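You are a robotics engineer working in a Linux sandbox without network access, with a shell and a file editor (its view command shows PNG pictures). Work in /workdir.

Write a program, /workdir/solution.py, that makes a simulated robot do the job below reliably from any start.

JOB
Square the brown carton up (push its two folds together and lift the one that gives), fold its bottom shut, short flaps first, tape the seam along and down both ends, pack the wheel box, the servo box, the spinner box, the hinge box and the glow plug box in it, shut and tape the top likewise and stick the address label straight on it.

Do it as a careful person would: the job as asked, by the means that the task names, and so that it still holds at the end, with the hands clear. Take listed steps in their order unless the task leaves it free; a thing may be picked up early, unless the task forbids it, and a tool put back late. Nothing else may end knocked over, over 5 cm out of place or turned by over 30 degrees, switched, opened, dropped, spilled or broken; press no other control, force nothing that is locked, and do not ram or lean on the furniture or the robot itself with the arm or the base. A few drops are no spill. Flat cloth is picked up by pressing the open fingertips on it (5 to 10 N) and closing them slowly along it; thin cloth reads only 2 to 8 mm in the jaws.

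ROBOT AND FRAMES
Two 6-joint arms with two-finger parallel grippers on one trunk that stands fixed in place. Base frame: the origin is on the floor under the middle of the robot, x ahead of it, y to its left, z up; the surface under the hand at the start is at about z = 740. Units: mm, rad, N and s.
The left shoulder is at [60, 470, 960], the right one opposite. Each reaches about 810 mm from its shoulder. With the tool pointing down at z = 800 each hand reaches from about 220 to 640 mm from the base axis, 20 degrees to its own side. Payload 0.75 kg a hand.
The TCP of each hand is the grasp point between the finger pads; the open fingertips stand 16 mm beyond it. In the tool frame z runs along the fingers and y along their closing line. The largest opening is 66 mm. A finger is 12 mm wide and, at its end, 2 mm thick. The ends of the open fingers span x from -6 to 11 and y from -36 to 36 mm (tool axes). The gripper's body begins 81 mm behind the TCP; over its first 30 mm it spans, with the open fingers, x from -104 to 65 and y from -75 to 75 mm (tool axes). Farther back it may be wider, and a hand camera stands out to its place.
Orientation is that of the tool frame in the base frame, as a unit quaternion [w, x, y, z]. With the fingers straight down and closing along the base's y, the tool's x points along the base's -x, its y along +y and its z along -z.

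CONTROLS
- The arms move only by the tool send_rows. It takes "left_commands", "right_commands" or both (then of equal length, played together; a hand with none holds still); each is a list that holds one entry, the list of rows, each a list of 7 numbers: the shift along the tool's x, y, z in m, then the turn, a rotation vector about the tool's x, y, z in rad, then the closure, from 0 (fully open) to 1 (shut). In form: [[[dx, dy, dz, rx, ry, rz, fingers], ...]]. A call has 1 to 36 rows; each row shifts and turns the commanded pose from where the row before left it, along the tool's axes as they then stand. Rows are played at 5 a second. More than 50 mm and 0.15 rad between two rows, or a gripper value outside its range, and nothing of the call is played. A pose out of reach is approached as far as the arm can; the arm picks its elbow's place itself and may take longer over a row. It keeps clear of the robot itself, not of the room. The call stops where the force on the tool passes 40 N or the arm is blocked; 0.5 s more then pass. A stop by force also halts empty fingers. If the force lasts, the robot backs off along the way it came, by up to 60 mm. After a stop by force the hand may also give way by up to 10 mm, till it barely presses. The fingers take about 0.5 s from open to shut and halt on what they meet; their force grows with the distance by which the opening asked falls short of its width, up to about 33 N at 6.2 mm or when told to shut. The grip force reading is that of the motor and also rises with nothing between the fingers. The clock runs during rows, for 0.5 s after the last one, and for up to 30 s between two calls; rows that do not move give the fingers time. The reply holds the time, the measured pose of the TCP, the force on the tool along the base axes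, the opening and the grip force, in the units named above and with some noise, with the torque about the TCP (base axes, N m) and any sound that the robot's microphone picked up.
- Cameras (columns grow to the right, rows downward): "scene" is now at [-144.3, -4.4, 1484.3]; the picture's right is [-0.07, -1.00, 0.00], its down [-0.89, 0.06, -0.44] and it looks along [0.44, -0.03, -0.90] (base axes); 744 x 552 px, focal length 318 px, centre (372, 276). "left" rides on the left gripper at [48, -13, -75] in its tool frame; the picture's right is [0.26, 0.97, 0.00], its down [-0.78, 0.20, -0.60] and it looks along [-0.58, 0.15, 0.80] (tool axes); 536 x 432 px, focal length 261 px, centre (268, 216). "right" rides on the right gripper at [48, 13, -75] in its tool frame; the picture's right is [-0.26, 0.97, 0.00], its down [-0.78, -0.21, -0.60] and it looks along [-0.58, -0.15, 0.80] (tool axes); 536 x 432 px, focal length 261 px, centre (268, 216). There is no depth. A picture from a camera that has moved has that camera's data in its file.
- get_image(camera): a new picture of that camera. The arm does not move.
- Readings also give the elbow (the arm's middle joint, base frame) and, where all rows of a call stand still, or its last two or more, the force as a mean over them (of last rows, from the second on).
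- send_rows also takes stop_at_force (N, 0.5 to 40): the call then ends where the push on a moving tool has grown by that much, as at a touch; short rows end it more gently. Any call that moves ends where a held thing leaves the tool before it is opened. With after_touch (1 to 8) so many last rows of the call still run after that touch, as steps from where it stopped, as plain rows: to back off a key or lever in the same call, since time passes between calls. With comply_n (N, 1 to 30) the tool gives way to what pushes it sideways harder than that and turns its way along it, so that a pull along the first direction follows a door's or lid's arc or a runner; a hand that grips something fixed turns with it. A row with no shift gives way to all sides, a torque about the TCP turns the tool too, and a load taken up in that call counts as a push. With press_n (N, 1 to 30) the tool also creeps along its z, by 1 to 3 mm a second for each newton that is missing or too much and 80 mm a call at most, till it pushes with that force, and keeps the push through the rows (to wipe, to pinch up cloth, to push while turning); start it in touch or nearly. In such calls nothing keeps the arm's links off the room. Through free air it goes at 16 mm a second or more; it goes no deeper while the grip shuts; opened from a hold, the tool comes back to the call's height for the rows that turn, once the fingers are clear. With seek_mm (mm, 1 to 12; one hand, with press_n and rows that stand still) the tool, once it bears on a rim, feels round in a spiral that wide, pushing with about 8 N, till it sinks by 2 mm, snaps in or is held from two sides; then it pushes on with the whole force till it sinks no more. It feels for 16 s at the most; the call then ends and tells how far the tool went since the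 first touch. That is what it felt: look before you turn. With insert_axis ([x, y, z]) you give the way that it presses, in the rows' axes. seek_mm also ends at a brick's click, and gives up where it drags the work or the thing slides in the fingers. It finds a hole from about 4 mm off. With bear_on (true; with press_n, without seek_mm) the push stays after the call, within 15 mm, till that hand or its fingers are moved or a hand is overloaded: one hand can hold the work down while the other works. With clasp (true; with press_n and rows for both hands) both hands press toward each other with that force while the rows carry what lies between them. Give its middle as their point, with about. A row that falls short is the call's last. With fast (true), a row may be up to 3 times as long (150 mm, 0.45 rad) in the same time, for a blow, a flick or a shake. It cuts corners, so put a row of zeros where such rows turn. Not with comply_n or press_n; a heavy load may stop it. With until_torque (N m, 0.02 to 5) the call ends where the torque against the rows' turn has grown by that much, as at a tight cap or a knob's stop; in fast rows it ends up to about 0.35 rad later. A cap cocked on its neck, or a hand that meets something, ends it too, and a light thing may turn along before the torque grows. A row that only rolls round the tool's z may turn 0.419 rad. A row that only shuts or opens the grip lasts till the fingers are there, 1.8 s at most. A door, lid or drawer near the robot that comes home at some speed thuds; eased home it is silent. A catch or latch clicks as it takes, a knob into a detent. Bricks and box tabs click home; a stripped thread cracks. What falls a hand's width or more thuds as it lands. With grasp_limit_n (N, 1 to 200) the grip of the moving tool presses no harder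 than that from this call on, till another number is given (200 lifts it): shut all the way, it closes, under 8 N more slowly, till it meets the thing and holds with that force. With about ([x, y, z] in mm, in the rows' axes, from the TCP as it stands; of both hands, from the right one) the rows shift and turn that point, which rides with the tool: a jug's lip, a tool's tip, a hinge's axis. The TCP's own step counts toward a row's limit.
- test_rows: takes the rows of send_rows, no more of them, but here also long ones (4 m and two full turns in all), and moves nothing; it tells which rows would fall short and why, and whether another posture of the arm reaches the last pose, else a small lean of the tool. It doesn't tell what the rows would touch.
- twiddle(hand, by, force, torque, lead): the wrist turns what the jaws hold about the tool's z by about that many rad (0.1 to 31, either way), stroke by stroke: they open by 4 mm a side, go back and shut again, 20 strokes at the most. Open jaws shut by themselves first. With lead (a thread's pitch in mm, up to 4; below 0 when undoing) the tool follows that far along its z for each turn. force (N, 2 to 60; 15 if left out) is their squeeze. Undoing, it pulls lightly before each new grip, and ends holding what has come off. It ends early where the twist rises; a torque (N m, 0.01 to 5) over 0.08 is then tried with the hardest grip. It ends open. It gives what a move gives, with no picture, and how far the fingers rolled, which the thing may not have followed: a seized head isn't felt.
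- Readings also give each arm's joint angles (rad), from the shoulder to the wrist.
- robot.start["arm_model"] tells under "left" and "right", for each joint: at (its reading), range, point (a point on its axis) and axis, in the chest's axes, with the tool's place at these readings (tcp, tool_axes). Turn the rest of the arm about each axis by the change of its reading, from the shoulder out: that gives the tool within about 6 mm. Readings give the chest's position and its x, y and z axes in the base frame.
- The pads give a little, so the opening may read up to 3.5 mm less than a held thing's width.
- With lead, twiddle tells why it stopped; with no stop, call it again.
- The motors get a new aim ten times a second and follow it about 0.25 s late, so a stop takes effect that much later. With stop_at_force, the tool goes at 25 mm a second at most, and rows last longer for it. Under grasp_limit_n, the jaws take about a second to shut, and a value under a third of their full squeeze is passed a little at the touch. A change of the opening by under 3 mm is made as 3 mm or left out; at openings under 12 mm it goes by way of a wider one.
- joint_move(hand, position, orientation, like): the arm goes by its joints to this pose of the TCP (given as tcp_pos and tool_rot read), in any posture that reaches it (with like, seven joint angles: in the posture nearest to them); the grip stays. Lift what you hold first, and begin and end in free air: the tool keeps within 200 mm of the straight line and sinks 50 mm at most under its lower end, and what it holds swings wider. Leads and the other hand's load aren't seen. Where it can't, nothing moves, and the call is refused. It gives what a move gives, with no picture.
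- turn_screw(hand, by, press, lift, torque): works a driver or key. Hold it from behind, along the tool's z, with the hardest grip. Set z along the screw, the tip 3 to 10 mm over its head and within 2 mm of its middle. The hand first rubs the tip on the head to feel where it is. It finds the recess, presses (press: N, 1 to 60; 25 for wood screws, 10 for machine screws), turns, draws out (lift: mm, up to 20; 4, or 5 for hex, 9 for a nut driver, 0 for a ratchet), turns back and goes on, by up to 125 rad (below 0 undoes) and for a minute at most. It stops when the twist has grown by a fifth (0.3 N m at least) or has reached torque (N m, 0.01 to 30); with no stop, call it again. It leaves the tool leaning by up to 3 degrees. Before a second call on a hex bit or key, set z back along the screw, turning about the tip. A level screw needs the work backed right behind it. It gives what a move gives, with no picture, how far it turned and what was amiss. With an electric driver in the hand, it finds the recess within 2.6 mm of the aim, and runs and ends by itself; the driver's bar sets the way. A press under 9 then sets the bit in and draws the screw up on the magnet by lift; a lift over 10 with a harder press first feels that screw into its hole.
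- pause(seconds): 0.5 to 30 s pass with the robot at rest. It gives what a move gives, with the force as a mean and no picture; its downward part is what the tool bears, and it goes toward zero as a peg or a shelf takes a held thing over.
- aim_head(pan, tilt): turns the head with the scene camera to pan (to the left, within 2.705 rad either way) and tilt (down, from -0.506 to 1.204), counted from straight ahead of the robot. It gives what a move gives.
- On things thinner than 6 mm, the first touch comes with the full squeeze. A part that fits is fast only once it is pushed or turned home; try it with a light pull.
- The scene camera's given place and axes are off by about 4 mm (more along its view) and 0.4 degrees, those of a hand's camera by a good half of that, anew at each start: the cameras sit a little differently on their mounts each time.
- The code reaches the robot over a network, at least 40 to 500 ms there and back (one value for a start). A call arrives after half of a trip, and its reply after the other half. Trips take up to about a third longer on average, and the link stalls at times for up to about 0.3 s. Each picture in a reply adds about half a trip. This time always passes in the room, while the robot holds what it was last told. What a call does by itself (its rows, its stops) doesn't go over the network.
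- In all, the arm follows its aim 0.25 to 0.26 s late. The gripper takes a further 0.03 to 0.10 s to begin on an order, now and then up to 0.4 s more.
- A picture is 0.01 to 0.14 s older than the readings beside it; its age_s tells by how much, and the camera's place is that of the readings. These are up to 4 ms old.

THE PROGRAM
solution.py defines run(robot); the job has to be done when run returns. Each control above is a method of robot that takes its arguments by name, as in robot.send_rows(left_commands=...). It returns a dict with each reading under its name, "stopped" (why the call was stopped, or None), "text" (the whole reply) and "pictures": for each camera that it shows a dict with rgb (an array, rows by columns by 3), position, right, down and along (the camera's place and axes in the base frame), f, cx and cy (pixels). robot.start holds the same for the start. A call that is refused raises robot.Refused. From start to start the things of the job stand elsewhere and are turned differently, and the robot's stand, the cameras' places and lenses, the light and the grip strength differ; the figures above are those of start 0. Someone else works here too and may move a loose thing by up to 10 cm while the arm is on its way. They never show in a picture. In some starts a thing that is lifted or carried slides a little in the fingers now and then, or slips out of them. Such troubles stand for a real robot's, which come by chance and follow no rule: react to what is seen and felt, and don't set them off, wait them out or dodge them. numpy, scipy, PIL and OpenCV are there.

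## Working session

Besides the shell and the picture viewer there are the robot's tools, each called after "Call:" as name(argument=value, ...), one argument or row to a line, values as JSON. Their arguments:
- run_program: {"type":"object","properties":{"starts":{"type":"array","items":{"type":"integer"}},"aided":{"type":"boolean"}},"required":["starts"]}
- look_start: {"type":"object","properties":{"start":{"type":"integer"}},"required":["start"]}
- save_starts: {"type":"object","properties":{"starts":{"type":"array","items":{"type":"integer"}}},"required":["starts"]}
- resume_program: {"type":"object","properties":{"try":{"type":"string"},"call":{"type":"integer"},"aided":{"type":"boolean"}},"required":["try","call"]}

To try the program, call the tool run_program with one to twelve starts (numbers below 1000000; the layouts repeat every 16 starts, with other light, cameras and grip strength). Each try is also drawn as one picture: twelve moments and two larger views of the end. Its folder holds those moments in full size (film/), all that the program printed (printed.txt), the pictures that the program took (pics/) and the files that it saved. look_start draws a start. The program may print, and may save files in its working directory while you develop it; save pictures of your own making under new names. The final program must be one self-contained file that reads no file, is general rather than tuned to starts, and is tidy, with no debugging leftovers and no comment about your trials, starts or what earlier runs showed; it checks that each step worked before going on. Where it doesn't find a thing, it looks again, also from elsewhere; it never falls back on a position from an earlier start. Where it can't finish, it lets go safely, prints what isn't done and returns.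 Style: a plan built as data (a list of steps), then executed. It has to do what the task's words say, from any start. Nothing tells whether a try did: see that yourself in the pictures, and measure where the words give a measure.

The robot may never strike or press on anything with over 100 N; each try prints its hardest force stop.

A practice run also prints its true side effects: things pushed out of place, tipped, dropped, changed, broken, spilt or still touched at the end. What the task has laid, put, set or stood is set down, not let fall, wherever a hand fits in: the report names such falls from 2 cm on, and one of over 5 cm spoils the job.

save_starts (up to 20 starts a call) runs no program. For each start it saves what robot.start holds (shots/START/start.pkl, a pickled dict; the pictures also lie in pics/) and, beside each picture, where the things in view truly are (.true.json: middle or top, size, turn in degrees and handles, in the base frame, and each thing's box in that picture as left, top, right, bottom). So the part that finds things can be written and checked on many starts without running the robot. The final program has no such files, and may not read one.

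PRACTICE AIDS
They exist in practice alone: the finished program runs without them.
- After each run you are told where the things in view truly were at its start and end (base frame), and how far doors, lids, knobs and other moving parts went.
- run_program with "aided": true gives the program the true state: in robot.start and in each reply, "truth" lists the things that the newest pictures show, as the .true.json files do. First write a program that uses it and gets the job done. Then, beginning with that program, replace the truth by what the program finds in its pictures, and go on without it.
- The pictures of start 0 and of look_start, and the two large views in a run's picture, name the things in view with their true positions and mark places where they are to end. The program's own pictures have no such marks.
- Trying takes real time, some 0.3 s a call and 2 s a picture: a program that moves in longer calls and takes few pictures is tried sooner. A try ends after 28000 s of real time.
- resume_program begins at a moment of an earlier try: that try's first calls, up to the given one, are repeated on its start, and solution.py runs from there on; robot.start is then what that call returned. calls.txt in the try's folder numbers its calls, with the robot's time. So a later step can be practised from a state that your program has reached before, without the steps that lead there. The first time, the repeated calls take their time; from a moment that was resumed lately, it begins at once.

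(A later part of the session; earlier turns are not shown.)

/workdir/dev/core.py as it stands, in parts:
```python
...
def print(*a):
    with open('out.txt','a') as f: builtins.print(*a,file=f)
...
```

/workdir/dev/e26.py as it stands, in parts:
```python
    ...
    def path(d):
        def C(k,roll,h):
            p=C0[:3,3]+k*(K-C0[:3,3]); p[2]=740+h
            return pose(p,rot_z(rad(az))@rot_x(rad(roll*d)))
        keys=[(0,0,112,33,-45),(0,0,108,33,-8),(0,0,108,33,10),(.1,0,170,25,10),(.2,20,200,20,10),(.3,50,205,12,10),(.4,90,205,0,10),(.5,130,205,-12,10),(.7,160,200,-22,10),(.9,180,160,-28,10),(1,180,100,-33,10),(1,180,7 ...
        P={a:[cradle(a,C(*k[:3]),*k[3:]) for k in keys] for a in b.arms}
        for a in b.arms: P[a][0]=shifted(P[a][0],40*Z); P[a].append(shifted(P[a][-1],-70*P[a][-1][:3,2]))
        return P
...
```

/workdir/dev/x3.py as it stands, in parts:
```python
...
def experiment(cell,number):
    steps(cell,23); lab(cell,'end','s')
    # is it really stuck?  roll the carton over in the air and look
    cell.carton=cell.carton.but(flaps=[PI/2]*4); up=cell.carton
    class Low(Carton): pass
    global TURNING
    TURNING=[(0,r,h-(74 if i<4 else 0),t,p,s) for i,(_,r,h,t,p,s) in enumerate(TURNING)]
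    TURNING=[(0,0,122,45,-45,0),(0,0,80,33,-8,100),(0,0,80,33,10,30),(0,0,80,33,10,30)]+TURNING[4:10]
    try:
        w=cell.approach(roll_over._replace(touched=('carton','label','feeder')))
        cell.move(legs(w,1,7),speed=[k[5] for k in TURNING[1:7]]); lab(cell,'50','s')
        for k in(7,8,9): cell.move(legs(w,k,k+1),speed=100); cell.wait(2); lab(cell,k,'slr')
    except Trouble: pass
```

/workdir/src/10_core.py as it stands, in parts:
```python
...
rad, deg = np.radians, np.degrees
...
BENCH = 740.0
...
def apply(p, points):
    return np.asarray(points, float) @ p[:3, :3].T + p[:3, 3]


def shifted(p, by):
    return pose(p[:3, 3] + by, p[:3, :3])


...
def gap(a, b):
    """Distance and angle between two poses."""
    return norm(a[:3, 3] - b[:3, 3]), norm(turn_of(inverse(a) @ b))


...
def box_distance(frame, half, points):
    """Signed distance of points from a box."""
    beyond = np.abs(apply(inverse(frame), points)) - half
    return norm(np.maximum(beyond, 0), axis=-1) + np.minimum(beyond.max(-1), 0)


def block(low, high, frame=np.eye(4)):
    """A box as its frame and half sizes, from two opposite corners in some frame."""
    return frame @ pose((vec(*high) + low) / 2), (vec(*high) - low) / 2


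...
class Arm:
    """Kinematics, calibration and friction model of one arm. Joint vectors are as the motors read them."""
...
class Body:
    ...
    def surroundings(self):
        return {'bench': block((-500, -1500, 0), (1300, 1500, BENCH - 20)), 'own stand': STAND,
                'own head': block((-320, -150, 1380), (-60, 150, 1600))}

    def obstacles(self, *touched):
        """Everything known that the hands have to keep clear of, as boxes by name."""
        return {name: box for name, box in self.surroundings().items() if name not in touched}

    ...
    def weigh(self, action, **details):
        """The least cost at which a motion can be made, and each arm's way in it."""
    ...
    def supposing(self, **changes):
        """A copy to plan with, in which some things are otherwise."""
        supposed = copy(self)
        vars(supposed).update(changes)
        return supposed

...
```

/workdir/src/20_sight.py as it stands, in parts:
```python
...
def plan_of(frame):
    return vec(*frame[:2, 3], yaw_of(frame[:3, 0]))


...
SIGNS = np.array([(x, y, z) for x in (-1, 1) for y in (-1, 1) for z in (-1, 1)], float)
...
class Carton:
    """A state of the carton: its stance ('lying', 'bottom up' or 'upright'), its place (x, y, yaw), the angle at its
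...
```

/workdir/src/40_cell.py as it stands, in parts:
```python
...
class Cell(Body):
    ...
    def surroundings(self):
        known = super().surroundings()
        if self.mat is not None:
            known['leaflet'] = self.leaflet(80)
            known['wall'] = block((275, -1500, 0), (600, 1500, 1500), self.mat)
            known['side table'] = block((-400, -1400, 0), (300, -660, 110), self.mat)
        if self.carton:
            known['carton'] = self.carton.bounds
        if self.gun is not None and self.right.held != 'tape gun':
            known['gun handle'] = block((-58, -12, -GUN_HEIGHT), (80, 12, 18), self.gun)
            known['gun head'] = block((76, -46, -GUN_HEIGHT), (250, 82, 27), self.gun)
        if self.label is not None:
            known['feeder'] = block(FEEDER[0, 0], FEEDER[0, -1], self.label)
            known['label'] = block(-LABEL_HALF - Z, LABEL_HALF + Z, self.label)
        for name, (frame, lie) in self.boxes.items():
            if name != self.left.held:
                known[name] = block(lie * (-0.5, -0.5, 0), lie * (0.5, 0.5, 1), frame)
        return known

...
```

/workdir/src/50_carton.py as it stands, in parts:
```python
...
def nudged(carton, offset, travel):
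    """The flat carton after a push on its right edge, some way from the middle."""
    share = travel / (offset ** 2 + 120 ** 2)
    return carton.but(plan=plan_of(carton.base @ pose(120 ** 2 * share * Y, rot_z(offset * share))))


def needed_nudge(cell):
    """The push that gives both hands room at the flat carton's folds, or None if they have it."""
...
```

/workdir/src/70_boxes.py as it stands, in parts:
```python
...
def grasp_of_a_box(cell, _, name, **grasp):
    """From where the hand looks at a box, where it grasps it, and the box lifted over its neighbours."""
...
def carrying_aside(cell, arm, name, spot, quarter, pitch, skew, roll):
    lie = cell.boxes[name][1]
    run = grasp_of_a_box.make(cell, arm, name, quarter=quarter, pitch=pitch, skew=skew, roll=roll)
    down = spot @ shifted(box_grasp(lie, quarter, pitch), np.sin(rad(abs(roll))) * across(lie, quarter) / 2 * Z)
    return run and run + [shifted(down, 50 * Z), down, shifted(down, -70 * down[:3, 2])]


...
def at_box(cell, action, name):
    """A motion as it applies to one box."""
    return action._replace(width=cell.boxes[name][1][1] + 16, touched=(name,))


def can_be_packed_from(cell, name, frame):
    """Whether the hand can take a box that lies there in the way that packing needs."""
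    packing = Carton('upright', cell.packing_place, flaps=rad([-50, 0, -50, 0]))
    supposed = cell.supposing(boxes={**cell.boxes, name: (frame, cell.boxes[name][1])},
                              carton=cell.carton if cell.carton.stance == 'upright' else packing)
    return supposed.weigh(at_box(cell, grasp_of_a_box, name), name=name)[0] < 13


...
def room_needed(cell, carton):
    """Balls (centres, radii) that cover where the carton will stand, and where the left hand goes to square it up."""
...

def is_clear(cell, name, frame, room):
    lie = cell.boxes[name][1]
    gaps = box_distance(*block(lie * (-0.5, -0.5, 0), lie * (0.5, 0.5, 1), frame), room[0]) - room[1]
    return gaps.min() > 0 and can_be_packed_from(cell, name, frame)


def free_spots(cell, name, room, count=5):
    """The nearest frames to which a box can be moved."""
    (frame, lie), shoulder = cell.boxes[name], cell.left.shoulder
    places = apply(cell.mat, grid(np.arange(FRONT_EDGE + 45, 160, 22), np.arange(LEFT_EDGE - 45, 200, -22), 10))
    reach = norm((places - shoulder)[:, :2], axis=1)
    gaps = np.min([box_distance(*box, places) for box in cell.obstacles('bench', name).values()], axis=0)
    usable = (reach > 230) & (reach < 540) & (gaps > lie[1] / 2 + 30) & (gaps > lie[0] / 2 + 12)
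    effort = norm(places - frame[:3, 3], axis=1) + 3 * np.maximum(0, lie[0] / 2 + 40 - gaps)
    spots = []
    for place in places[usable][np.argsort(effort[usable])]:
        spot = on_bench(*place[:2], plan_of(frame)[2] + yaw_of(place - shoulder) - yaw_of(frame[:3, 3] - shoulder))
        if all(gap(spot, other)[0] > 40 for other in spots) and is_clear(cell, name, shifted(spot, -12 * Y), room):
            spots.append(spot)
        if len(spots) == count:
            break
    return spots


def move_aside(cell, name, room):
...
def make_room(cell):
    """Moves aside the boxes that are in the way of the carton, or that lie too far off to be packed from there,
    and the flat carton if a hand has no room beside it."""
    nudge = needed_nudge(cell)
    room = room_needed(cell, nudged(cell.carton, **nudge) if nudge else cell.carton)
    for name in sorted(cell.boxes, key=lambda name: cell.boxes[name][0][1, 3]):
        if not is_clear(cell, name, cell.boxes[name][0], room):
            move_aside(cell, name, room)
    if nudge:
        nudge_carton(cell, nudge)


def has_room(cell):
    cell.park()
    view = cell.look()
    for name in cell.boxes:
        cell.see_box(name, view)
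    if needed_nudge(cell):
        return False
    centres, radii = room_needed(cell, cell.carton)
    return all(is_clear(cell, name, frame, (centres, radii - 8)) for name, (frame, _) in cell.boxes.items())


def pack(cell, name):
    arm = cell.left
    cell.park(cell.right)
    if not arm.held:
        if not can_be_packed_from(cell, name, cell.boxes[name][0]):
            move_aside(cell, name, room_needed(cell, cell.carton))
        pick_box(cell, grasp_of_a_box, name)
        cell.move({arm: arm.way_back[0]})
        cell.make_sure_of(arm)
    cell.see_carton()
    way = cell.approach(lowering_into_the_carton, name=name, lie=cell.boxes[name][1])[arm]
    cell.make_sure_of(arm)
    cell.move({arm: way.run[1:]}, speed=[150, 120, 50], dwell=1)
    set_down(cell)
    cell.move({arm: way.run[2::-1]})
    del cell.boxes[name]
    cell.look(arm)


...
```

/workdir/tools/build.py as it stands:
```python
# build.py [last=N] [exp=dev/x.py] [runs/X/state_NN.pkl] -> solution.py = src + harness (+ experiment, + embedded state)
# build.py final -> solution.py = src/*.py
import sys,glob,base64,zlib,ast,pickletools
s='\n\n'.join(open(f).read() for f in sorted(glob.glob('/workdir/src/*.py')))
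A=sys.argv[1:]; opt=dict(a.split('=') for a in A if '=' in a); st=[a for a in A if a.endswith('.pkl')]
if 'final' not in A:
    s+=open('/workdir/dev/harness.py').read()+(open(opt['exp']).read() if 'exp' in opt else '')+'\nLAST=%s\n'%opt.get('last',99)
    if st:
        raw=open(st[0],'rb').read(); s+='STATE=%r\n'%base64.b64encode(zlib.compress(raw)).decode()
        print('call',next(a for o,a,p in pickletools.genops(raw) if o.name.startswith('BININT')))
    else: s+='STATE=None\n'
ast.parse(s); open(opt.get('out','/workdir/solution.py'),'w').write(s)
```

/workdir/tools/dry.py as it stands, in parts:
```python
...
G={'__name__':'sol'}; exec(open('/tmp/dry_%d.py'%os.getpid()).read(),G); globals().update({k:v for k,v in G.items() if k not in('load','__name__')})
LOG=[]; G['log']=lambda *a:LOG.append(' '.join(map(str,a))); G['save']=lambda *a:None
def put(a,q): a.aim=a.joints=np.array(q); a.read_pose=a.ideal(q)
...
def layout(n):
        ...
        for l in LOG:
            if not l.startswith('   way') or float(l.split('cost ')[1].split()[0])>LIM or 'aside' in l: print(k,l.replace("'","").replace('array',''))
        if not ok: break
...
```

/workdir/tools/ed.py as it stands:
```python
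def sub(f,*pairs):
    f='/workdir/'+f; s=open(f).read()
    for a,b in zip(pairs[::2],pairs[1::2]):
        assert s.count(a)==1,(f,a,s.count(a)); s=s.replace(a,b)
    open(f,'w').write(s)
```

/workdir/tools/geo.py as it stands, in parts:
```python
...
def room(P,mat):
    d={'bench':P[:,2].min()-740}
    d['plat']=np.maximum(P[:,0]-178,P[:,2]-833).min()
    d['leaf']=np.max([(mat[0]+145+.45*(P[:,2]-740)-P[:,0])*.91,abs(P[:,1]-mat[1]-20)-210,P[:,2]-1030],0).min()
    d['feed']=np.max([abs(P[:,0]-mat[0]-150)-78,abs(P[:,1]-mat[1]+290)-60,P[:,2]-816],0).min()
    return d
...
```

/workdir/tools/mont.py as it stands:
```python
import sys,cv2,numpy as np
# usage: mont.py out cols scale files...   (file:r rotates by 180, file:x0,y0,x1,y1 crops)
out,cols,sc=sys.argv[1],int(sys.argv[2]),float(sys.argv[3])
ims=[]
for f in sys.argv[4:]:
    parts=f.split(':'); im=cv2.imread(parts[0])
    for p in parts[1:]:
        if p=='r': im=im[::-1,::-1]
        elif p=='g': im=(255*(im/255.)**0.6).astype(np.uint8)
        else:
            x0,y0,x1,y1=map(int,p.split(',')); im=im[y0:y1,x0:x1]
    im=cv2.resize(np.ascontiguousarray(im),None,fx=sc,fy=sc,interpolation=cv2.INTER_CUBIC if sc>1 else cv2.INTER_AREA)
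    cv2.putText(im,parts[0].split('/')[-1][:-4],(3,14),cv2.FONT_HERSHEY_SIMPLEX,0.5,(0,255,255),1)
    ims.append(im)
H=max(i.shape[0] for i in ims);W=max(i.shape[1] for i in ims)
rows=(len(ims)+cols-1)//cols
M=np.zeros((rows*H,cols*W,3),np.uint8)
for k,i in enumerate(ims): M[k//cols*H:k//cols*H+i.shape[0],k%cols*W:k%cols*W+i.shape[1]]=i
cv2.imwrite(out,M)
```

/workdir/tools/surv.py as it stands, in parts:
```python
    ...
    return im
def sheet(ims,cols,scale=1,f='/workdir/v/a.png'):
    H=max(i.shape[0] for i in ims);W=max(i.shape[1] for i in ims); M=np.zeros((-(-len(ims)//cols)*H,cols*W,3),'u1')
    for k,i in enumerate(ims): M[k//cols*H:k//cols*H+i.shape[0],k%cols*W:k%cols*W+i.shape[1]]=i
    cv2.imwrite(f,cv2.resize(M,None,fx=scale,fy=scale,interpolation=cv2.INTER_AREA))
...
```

```bash
cd /workdir/tools && sed -i "s#cat /tmp/a.txt /tmp/b.txt |#cat /tmp/a.txt /tmp/b.txt | grep -v 'joint_move\\\\|deepest\\\\|work_with_the_gun' |#" dryall && sed -i "s/ or 'aside' in l//" dry.py && cat > plot.py <<'E'
# plot.py layout : top view of room needed and boxes after each move aside
import sys; n=int(sys.argv[1]); sys.argv=sys.argv[:1]
from dry import *
def draw(c,room):
    im=np.full((460,760,3),255,'u1'); P=lambda p:(int(560-p[1]*.9+0),int(760*.9-p[0]*.9))
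    for p,r in zip(*room):
        if p[2]-r<BENCH+30: cv2.circle(im,P(p),int(.9*np.sqrt(r*r-max(0,p[2]-BENCH-30)**2)),(220,220,220),-1)
    for k,(f,h) in c.obstacles('bench','own head','side table').items():
        q=cv2.convexHull(np.int32([P(p) for p in apply(f,SIGNS*h)])); cv2.polylines(im,[q],True,(200,0,0) if 'box' in k else (0,0,0)); cv2.putText(im,k[:5],P(f[:3,3]),0,.4,(0,0,200))
    cv2.polylines(im,[np.int32([P(apply(c.mat,p)) for p in[(275,595,0),(-170,595,0),(-170,-300,0)]])],False,(0,150,0)); cv2.circle(im,P(c.left.shoulder),int(540*.9),(0,150,150))
    return im
c=layout(n); nd=needed_nudge(c); room=room_needed(c,nudged(c.carton,**nd) if nd else c.carton); ims=[draw(c,room)]
for name in sorted(c.boxes,key=lambda name:c.boxes[name][0][1,3]):
    if not is_clear(c,name,c.boxes[name][0],room):
        print(name,plan_of(c.boxes[name][0]),can_be_packed_from(c,name,c.boxes[name][0]),[plan_of(s).round().tolist() for s in free_spots(c,name,room)])
        try: move_aside(c,name,room)
        except Trouble as t: print(t); break
ims.append(draw(c,room)); cv2.imwrite('/workdir/v/a.png',np.hstack(ims))
E
sed -i "s/^G\['log'\]/G['log']/" dry.py; python3 plot.py 6
```

```text
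spinner box [543.   48.   -2.4] False [[538.0, 233.0, -2.0], [494.0, 255.0, -2.0], [538.0, 277.0, -2.0], [538.0, 321.0, -2.0], [582.0, 343.0, -2.0]]
glow plug box [433.   55.    1.3] False [[538.0, 343.0, 2.0], [340.0, 365.0, 2.0], [582.0, 343.0, 2.0]]
hinge box [659.  112.    1.6] False [[340.0, 365.0, 2.0]]
servo box [466.  154.   -2.5] False []
no way is found for the carrying aside
```

View /workdir/v/a.png

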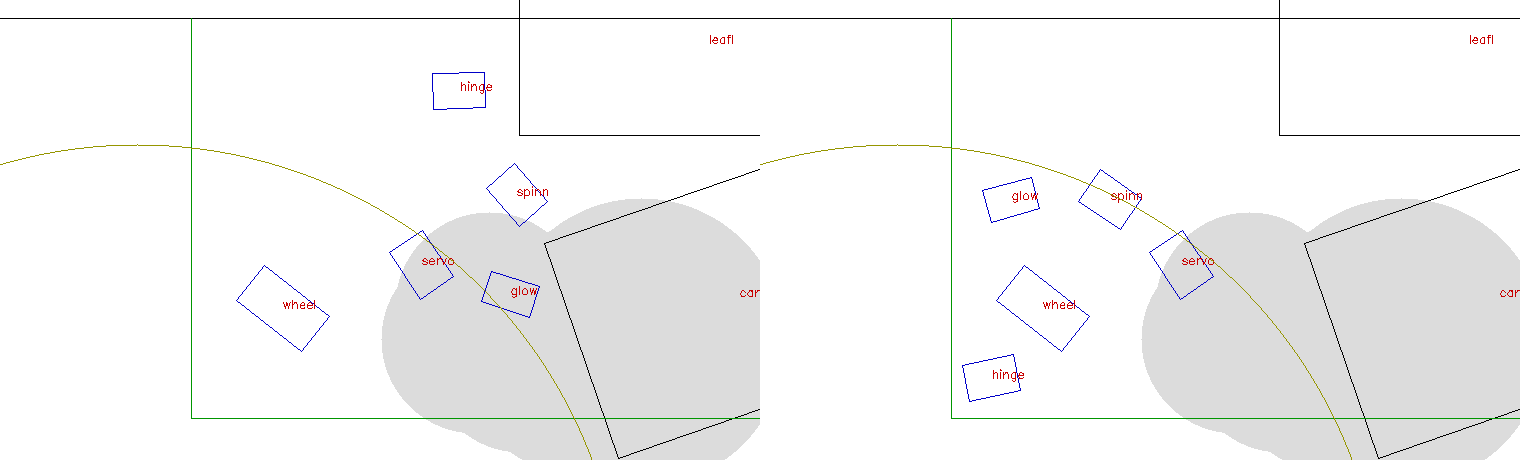

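```bash
cd /workdir && python3 - <<'E'
import sys; sys.path.insert(0,'tools')
from ed import sub
sub('src/70_boxes.py',
'''def can_be_packed_from(cell, name, frame):
    """Whether the hand can take a box that lies there in the way that packing needs."""
    packing = Carton('upright', cell.packing_place, flaps=rad([-50, 0, -50, 0]))
    supposed = cell.supposing(boxes={**cell.boxes, name: (frame, cell.boxes[name][1])},
                              carton=cell.carton if cell.carton.stance == 'upright' else packing)
    return supposed.weigh(at_box(cell, grasp_of_a_box, name), name=name)[0] < 13
''','''def can_be_taken(cell, name, frame, options=grasp_of_a_box.options):
    """Whether a box that lies there can be taken beside the open carton: as packing needs it, or by other grasps."""
    packing = Carton('upright', cell.packing_place, flaps=rad([-50, 0, -50, 0]))
    supposed = cell.supposing(boxes={**cell.boxes, name: (frame, cell.boxes[name][1])},
                              carton=cell.carton if cell.carton.stance == 'upright' else packing)
    return supposed.weigh(at_box(cell, grasp_of_a_box, name)._replace(options=options), name=name)[0] < 13
''',
'''def is_clear(cell, name, frame, room):
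    lie = cell.boxes[name][1]
    gaps = box_distance(*block(lie * (-0.5, -0.5, 0), lie * (0.5, 0.5, 1), frame), room[0]) - room[1]
    return gaps.min() > 0 and can_be_packed_from(cell, name, frame)
''','''def keeps_out(lie, frame, room):
    return (box_distance(*block(lie * (-0.5, -0.5, 0), lie * (0.5, 0.5, 1), frame), room[0]) > room[1]).all()


def may_stay(cell, name, room):
    frame, lie = cell.boxes[name]
    return keeps_out(lie, frame, room) and can_be_taken(cell, name, frame, carrying_aside.options)
''',
"""        if all(gap(spot, other)[0] > 40 for other in spots) and is_clear(cell, name, shifted(spot, -12 * Y), room):
""","""        if (all(gap(spot, other)[0] > 40 for other in spots) and keeps_out(lie, shifted(spot, -12 * Y), room)
                and can_be_taken(cell, name, shifted(spot, -12 * Y))):
""",
'''    """Moves aside the boxes that are in the way of the carton, or that lie too far off to be packed from there,
    and the flat carton if a hand has no room beside it."""''','''    """Moves aside the boxes that are in the way of the carton or would be out of reach behind it, and the flat carton
    if a hand has no room beside it."""''',
"if not is_clear(cell, name, cell.boxes[name][0], room):","if not may_stay(cell, name, room):",
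"all(is_clear(cell, name, frame, (centres, radii - 8)) for name, (frame, _) in cell.boxes.items())","all(may_stay(cell, name, (centres, radii - 8)) for name in cell.boxes)",
"if not can_be_packed_from(cell, name, cell.boxes[name][0]):","if not can_be_taken(cell, name, cell.boxes[name][0]):")
E
sed -i 's/if not is_clear(c,name,c.boxes\[name\]\[0\],room)/if not may_stay(c,name,room)/; s/can_be_packed_from/can_be_taken/' tools/plot.py; tools/dryall | grep -v "work_with_the_label"
```

```text
##### 0 mat (365, -185) gun [ 312. -686. 0.2]
 sim 610s cpu 20s
##### 1 mat (415, -85) gun [ 375. -579. 0.2]
 sim 576s cpu 17s
##### 2 mat (415, -85) gun [ 362. -543. 0.1]
 sim 580s cpu 19s
##### 3 mat (465, -35) gun [ 412. -493. 0.1]
 sim 576s cpu 17s
##### 4 mat (465, -135) gun [ 471. -616. 0.1]
 sim 637s cpu 29s
##### 5 mat (415, -135) gun [ 351. -636. 0.1]
 sim 585s cpu 19s
##### 6 mat (465, -185) gun [ 447. -647. -0.2]
15 way carrying_aside l {quarter: 0, pitch: 40, skew: 18, roll: -14, spot: ([538., 233., 2.])} cost 11.9 slack 0.12 q5 0.54 q3 0.89 {}
 sim 624s cpu 18s
##### 7 mat (415, -35) gun [ 362. -493. 0.1]
 sim 561s cpu 18s
##### 8 mat (415, -35) gun [ 413. -532. 0.1]
 sim 606s cpu 31s
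##### 9 mat (415, -35) gun [ 384. -546. 0.2]
16 way grasp_of_a_box l {quarter: 2} cost 9.3 slack 0.42 q5 0.71 q3 1.37 {wall: -4}
 sim 577s cpu 19s
##### 10 mat (515, -135) gun [ 473. -575. -0.]
2 way push_on_the_folds r {facing: 1, skew: -15, offset: -34} cost 9.6 slack 0.52 q5 0.73 q3 1.84 {label: -2}
3 way push_on_the_folds r {facing: 1, skew: -15, offset: -34} cost 9.6 slack 0.52 q5 0.73 q3 1.84 {label: -2}
4 way lift_by_the_flap r {tilt: 15, lag: 17, swerve: 10, facing: -1} cost 9.3 slack 0.44 q5 0.30 q3 0.64 {}
14 way grasp_of_a_box l {quarter: 0} cost 9.4 slack 0.31 q5 1.24 q3 0.97 {carton: -10}
 sim 621s cpu 17s
##### 11 mat (415, -85) gun [ 362. -543. 0.1]
 sim 589s cpu 19s
##### 12 mat (515, -85) gun [ 466. -527. 0.]
15 way carrying_aside l {quarter: 0, pitch: 30, skew: -18, roll: 14, spot: ([588., 377., -2.])} cost 9.9 slack 0.12 q5 0.78 q3 0.82 {}
 sim 623s cpu 17s
##### 13 mat (415, -85) gun [ 362. -543. 0.1]
 sim 574s cpu 18s
##### 14 mat (515, -35) gun [ 468. -486. 0.1]
 sim 580s cpu 16s
##### 15 mat (465, 15) gun [ 412. -443. 0.1]
 sim 555s cpu 18s
```

```bash
cd /workdir && sed -i "s/    steps(cell,23); lab(cell,'end','s')/    if not steps(cell,23): return\n    lab(cell,'end','s')/" dev/x3.py && python3 tools/build.py exp=dev/x3.py runs/059_start2/state_24.pkl
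```

```text
call 290
```

Call:
resume_program(
  try="059_start2",
  call=290,
  aided=true,
)

```text
start 2: the program ran to its end; ended at 801 s after 43 calls; force stops 0; side effects: sc carton is still touched; sc carton right is still touched; sc carton back is still touched; sc carton left is still touched; picture: runs/063_start2/film.png
truly, at the start (base frame, mm): brown carton middle [420.0, -10.0, 742.0], turned -90.0 degrees; wheel box middle [407.0, 209.0, 753.0], turned 68.0 degrees; brown carton inside top [375.0, -10.0, 818.0], turned -90.0 degrees; servo box middle [318.0, 365.0, 755.0], turned -176.0 degrees; spinner box middle [278.0, 212.0, 760.0], turned 89.0 degrees; hinge box middle [498.0, 342.0, 750.0], turned -34.0 degrees; glow plug box middle [283.0, 283.0, 751.0], turned 179.0 degrees; address label middle [555.0, -375.0, 815.0], turned -90.0 degrees; brown carton front bottom flap middle [331.0, -10.0, 742.0], turned to 0.0 degrees (shut 90.0, open 0.0); brown carton left bottom flap middle [335.0, 25.0, 748.0], turned to 0.0 degrees (shut 90.0, open 0.0); brown carton back bottom flap middle [331.0, -160.0, 751.0], turned to 0.0 degrees (shut 90.0, open 0.0); brown carton left wall middle [420.0, 25.0, 748.0], turned to 2.0 degrees (shut 90.0, open 0.0); brown carton back wall middle [420.0, -160.0, 751.0], turned to 178.0 degrees (shut 90.0, open 0.0); brown carton left top flap middle [505.0, 25.0, 748.0], turned to 0.0 degrees (shut 90.0, open 0.0); brown carton front top flap middle [509.0, -10.0, 742.0], turned to 0.0 degrees (shut 90.0, open 0.0); brown carton back top flap middle [509.0, -160.0, 751.0], turned to 0.0 degrees (shut 90.0, open 0.0)
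truly, at the end (base frame, mm): brown carton middle [336.0, -47.0, 966.0], turned -118.0 degrees; brown carton inside top [415.0, -84.0, 984.0], turned -118.0 degrees; brown carton right wall middle [346.0, -183.0, 970.0], turned to 88.7 degrees (shut 90.0, open 0.0); brown carton left wall middle [449.0, 8.0, 917.0], turned to 88.7 degrees (shut 90.0, open 0.0); brown carton right top flap middle [346.0, -154.0, 917.0], turned to 89.9 degrees (shut 90.0, open 0.0); brown carton left top flap middle [413.0, -27.0, 883.0], turned to 89.9 degrees (shut 90.0, open 0.0); brown carton right bottom flap middle [382.0, -149.0, 1004.0], turned to 89.7 degrees (shut 90.0, open 0.0); brown carton back wall middle [458.0, -129.0, 921.0], turned to 91.3 degrees (shut 90.0, open 0.0); brown carton front top flap middle [348.0, -69.0, 907.0], turned to 90.2 degrees (shut 90.0, open 0.0); brown carton back top flap middle [409.0, -112.0, 885.0], turned to 89.9 degrees (shut 90.0, open 0.0); brown carton front bottom flap middle [386.0, -64.0, 1001.0], turned to 89.9 degrees (shut 90.0, open 0.0); brown carton back bottom flap middle [447.0, -106.0, 979.0], turned to 89.8 degrees (shut 90.0, open 0.0); carton leaflet middle [627.0, -65.0, 885.0], turned -90.0 degrees; label feeder middle [581.0, -375.0, 777.0], turned -90.0 degrees; blue tape gun middle [460.0, -533.0, 769.0], turned 1.0 degrees
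truly, parts that move: brown carton front bottom flap turns from 90 (shut) to 0 (open) degrees: 0 at the start, 0 to 90 on the way, 89.9 at the end; brown carton left bottom flap turns from 90 (shut) to 0 (open) degrees: 0 at the start, 0 to 0 on the way, 0 at the end; brown carton back bottom flap turns from 90 (shut) to 0 (open) degrees: 0 at the start, 0 to 89.9 on the way, 89.8 at the end; brown carton left wall turns from 90 (shut) to 0 (open) degrees: 2 at the start, 2 to 88.7 on the way, 88.7 at the end; brown carton back wall turns from 90 (shut) to 0 (open) degrees: 178 at the start, 91.3 to 178 on the way, 91.3 at the end; brown carton left top flap turns from 90 (shut) to 0 (open) degrees: 0 at the start, 0 to 91.1 on the way, 89.9 at the end; brown carton front top flap turns from 90 (shut) to 0 (open) degrees: 0 at the start, 0 to 90.4 on the way, 90.2 at the end; brown carton back top flap turns from 90 (shut) to 0 (open) degrees: 0 at the start, 0 to 90.1 on the way, 89.9 at the end
```

```bash
cd /workdir && M=1 W=200 tools/brief 63 2; ls runs/063_start2/v*.png | xargs -n1 basename | tr '\n' ' '
```

```text
== 23 take the label (call 290, 0s, cpu 0)
 carton upright [386 -82] az 133 corner 89 [81 92 87 92] sup 1.00
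 way work_with_the_label r {side: 1, facing: 1, tilt: 20, swerve: -15} cost 6.2 slack 0.26 q5 0.66 q3 1.48 {}
 m 293 717s r[475 -282 910] e[-1.7 2.3 9.3] 1.0 F[1 0 2] w23.8
 m 295 721s r[459 -370 832] e[0.5 0.3 0.1] 0.6 F[2 1 3] w23.8
 m 297 723s r[502 -370 823] e[1.4 1.4 0.9] 0.4 F[-5 -2 4] w23.8
 m 298 725s r[502 -370 823] e[2.8 1.9 3.5] 0.8 F[-10 -1 11] w0.0
 m 299 732s r[387 -136 932] e[0.5 -1.8 -1] 0.4 F[-6 -2 1] w0.0
 held 1.9554834172962756 -2.300767529316681 -0.014274752205077701 1.0
== 24 stick it on (call 300, 732s, cpu 2)
 way laying_of_the_label r {side: 1} cost 0.4 slack 0.26 q5 1.38 q3 1.48 {}
 m 301 733s r[387 -139 932] e[-0.4 -0.6 -2.1] 0.5 F[7 3 -3] w0.0
 way pressing_on l {tilt: 42, facing: 1, side: 1} cost 3.4 slack 0.31 q5 0.38 q3 0.92 {other arm: -34}
 m 303 740s l[292 -31 943] e[-1.3 0.4 0.7] 0.3 F[-2 7 0] w43.7
 m 304 741s r[387 -139 932] e[-0.1 -1 0.1] 0.4 F[0 -2 -4] w0.0
 m 305 744s r[398 -151 860] e[-1.8 1 -0.9] 0.7 F[-8 -2 3] w0.0
 m 306 750s l[351 -94 852] e[0.2 -1.9 6] 0.6 F[0 0 8] w43.4
 m 307 753s r[445 -202 942] e[-0.6 -1.9 -1.7] 0.6 F[-1 0 -4] w8.1
 m 308 760s l[384 -130 933] e[0.4 1 -8] 0.5 F[0 0 -5] w43.7
 m 309 764s r[650 -322 1115] e[-0.3 0.9 -2] 0.5 F[7 2 -1] w8.1
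 m 311 772s l[330 420 1080] e[0.9 -1.2 0.5] 0.6 F[6 -1 2] w43.7 r[330 -420 1080] e[-1.9 -0.6 3.6] 0.5 F[4 0 1] w8.1
 carton upright [390 -86] az 133 corner 89 [81 92 88 92] sup 0.99
 on 0.21019098093016275 36.45430421183852 0.3425408114876669 1.0
== 25 take the hands clear (call 313, 772s, cpu 2)
END 313 772s
 LABEL end [0.9 38.9 53] {centre: [361.0, -112.0, 845.0], yaw: 43.0, tilt: 0, foot_top_z: [845.0, 845.0]}
 way roll_over l {steeper: 0, direction: -1} cost 4.2 slack 0.44 q5 0.49 q3 1.84 {}
 way roll_over r {steeper: 0, direction: -1} cost 3.0 slack 0.60 q5 1.08 q3 1.82 {}
 m 315 777s l[352 82 866] e[2.1 -0 -1.3] 0.4 F[2 0 3] w65.8 r[428 -255 866] e[-1.3 -0.9 0.6] 0.3 F[2 0 2] w65.8
 m 317 782s l[370 29 931] e[5.2 8.4 -9.1] 2.0 F[-2 10 1] w66.1 r[421 -199 950] e[7.5 -9.3 -3.2] 2.1 F[2 -12 3] w66.1
 LABEL 50 [0.8 41.7 143] {centre: [359.0, -114.0, 935.0], yaw: 57.0, tilt: 49, foot_top_z: [886.0, 984.0]}
 m 319 785s l[375 27 933] e[5.7 7.4 -12] 2.1 F[-7 16 0] w66.1 r[409 -199 957] e[8.4 -10.1 -2.6] 1.9 F[-4 -13 3] w66.1
 LABEL 7 [-3.4 40.2 120] {centre: [363.0, -116.0, 912.0], yaw: 97.0, tilt: 89, foot_top_z: [846.0, 977.0]}
 m 324 791s l[379 29 934] e[3.8 7.6 -14.6] 2.4 F[0 10 -8] w66.1 r[397 -202 953] e[5.9 -7.7 -1.8] 1.3 F[0 -9 -3] w66.1
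 LABEL 8 [-12.8 24.3 99] {centre: [381.0, -112.0, 891.0], yaw: 136.0, tilt: 128, foot_top_z: [839.0, 943.0]}
 m 329 796s l[385 30 937] e[7.7 8.6 -12.7] 2.4 F[1 9 -8] w66.1 r[396 -202 945] e[3.3 -7.1 -3.5] 1.3 F[6 -8 -3] w66.1
v077s.png v078s.png v079s.png v080s.png v081s.png v082s.png v083s.png v084s.png v085s.png v086s.png v087s.png v088l.png v089r.png v090s.png v091l.png v092r.png v093s.png v094l.png v095r.png 
```

```bash
cd /workdir/runs/063_start2 && python3 ../../tools/mont.py ../../v/a.png 3 1.7 v085s.png:250,170,550,400 v090s.png:250,170,550,400 v093s.png:250,170,550,400; cd /workdir
```

```text
(no output)
```

```bash
cd /workdir; ls; wc -l src/*
```

```text
dev
pics
runs
shots
solution.py
src
start0
tools
v
   624 src/10_core.py
   377 src/20_sight.py
   113 src/30_finders.py
   192 src/40_cell.py
   322 src/50_carton.py
   152 src/60_tape.py
   200 src/70_boxes.py
   116 src/80_label.py
    68 src/90_plan.py
  2164 total
```

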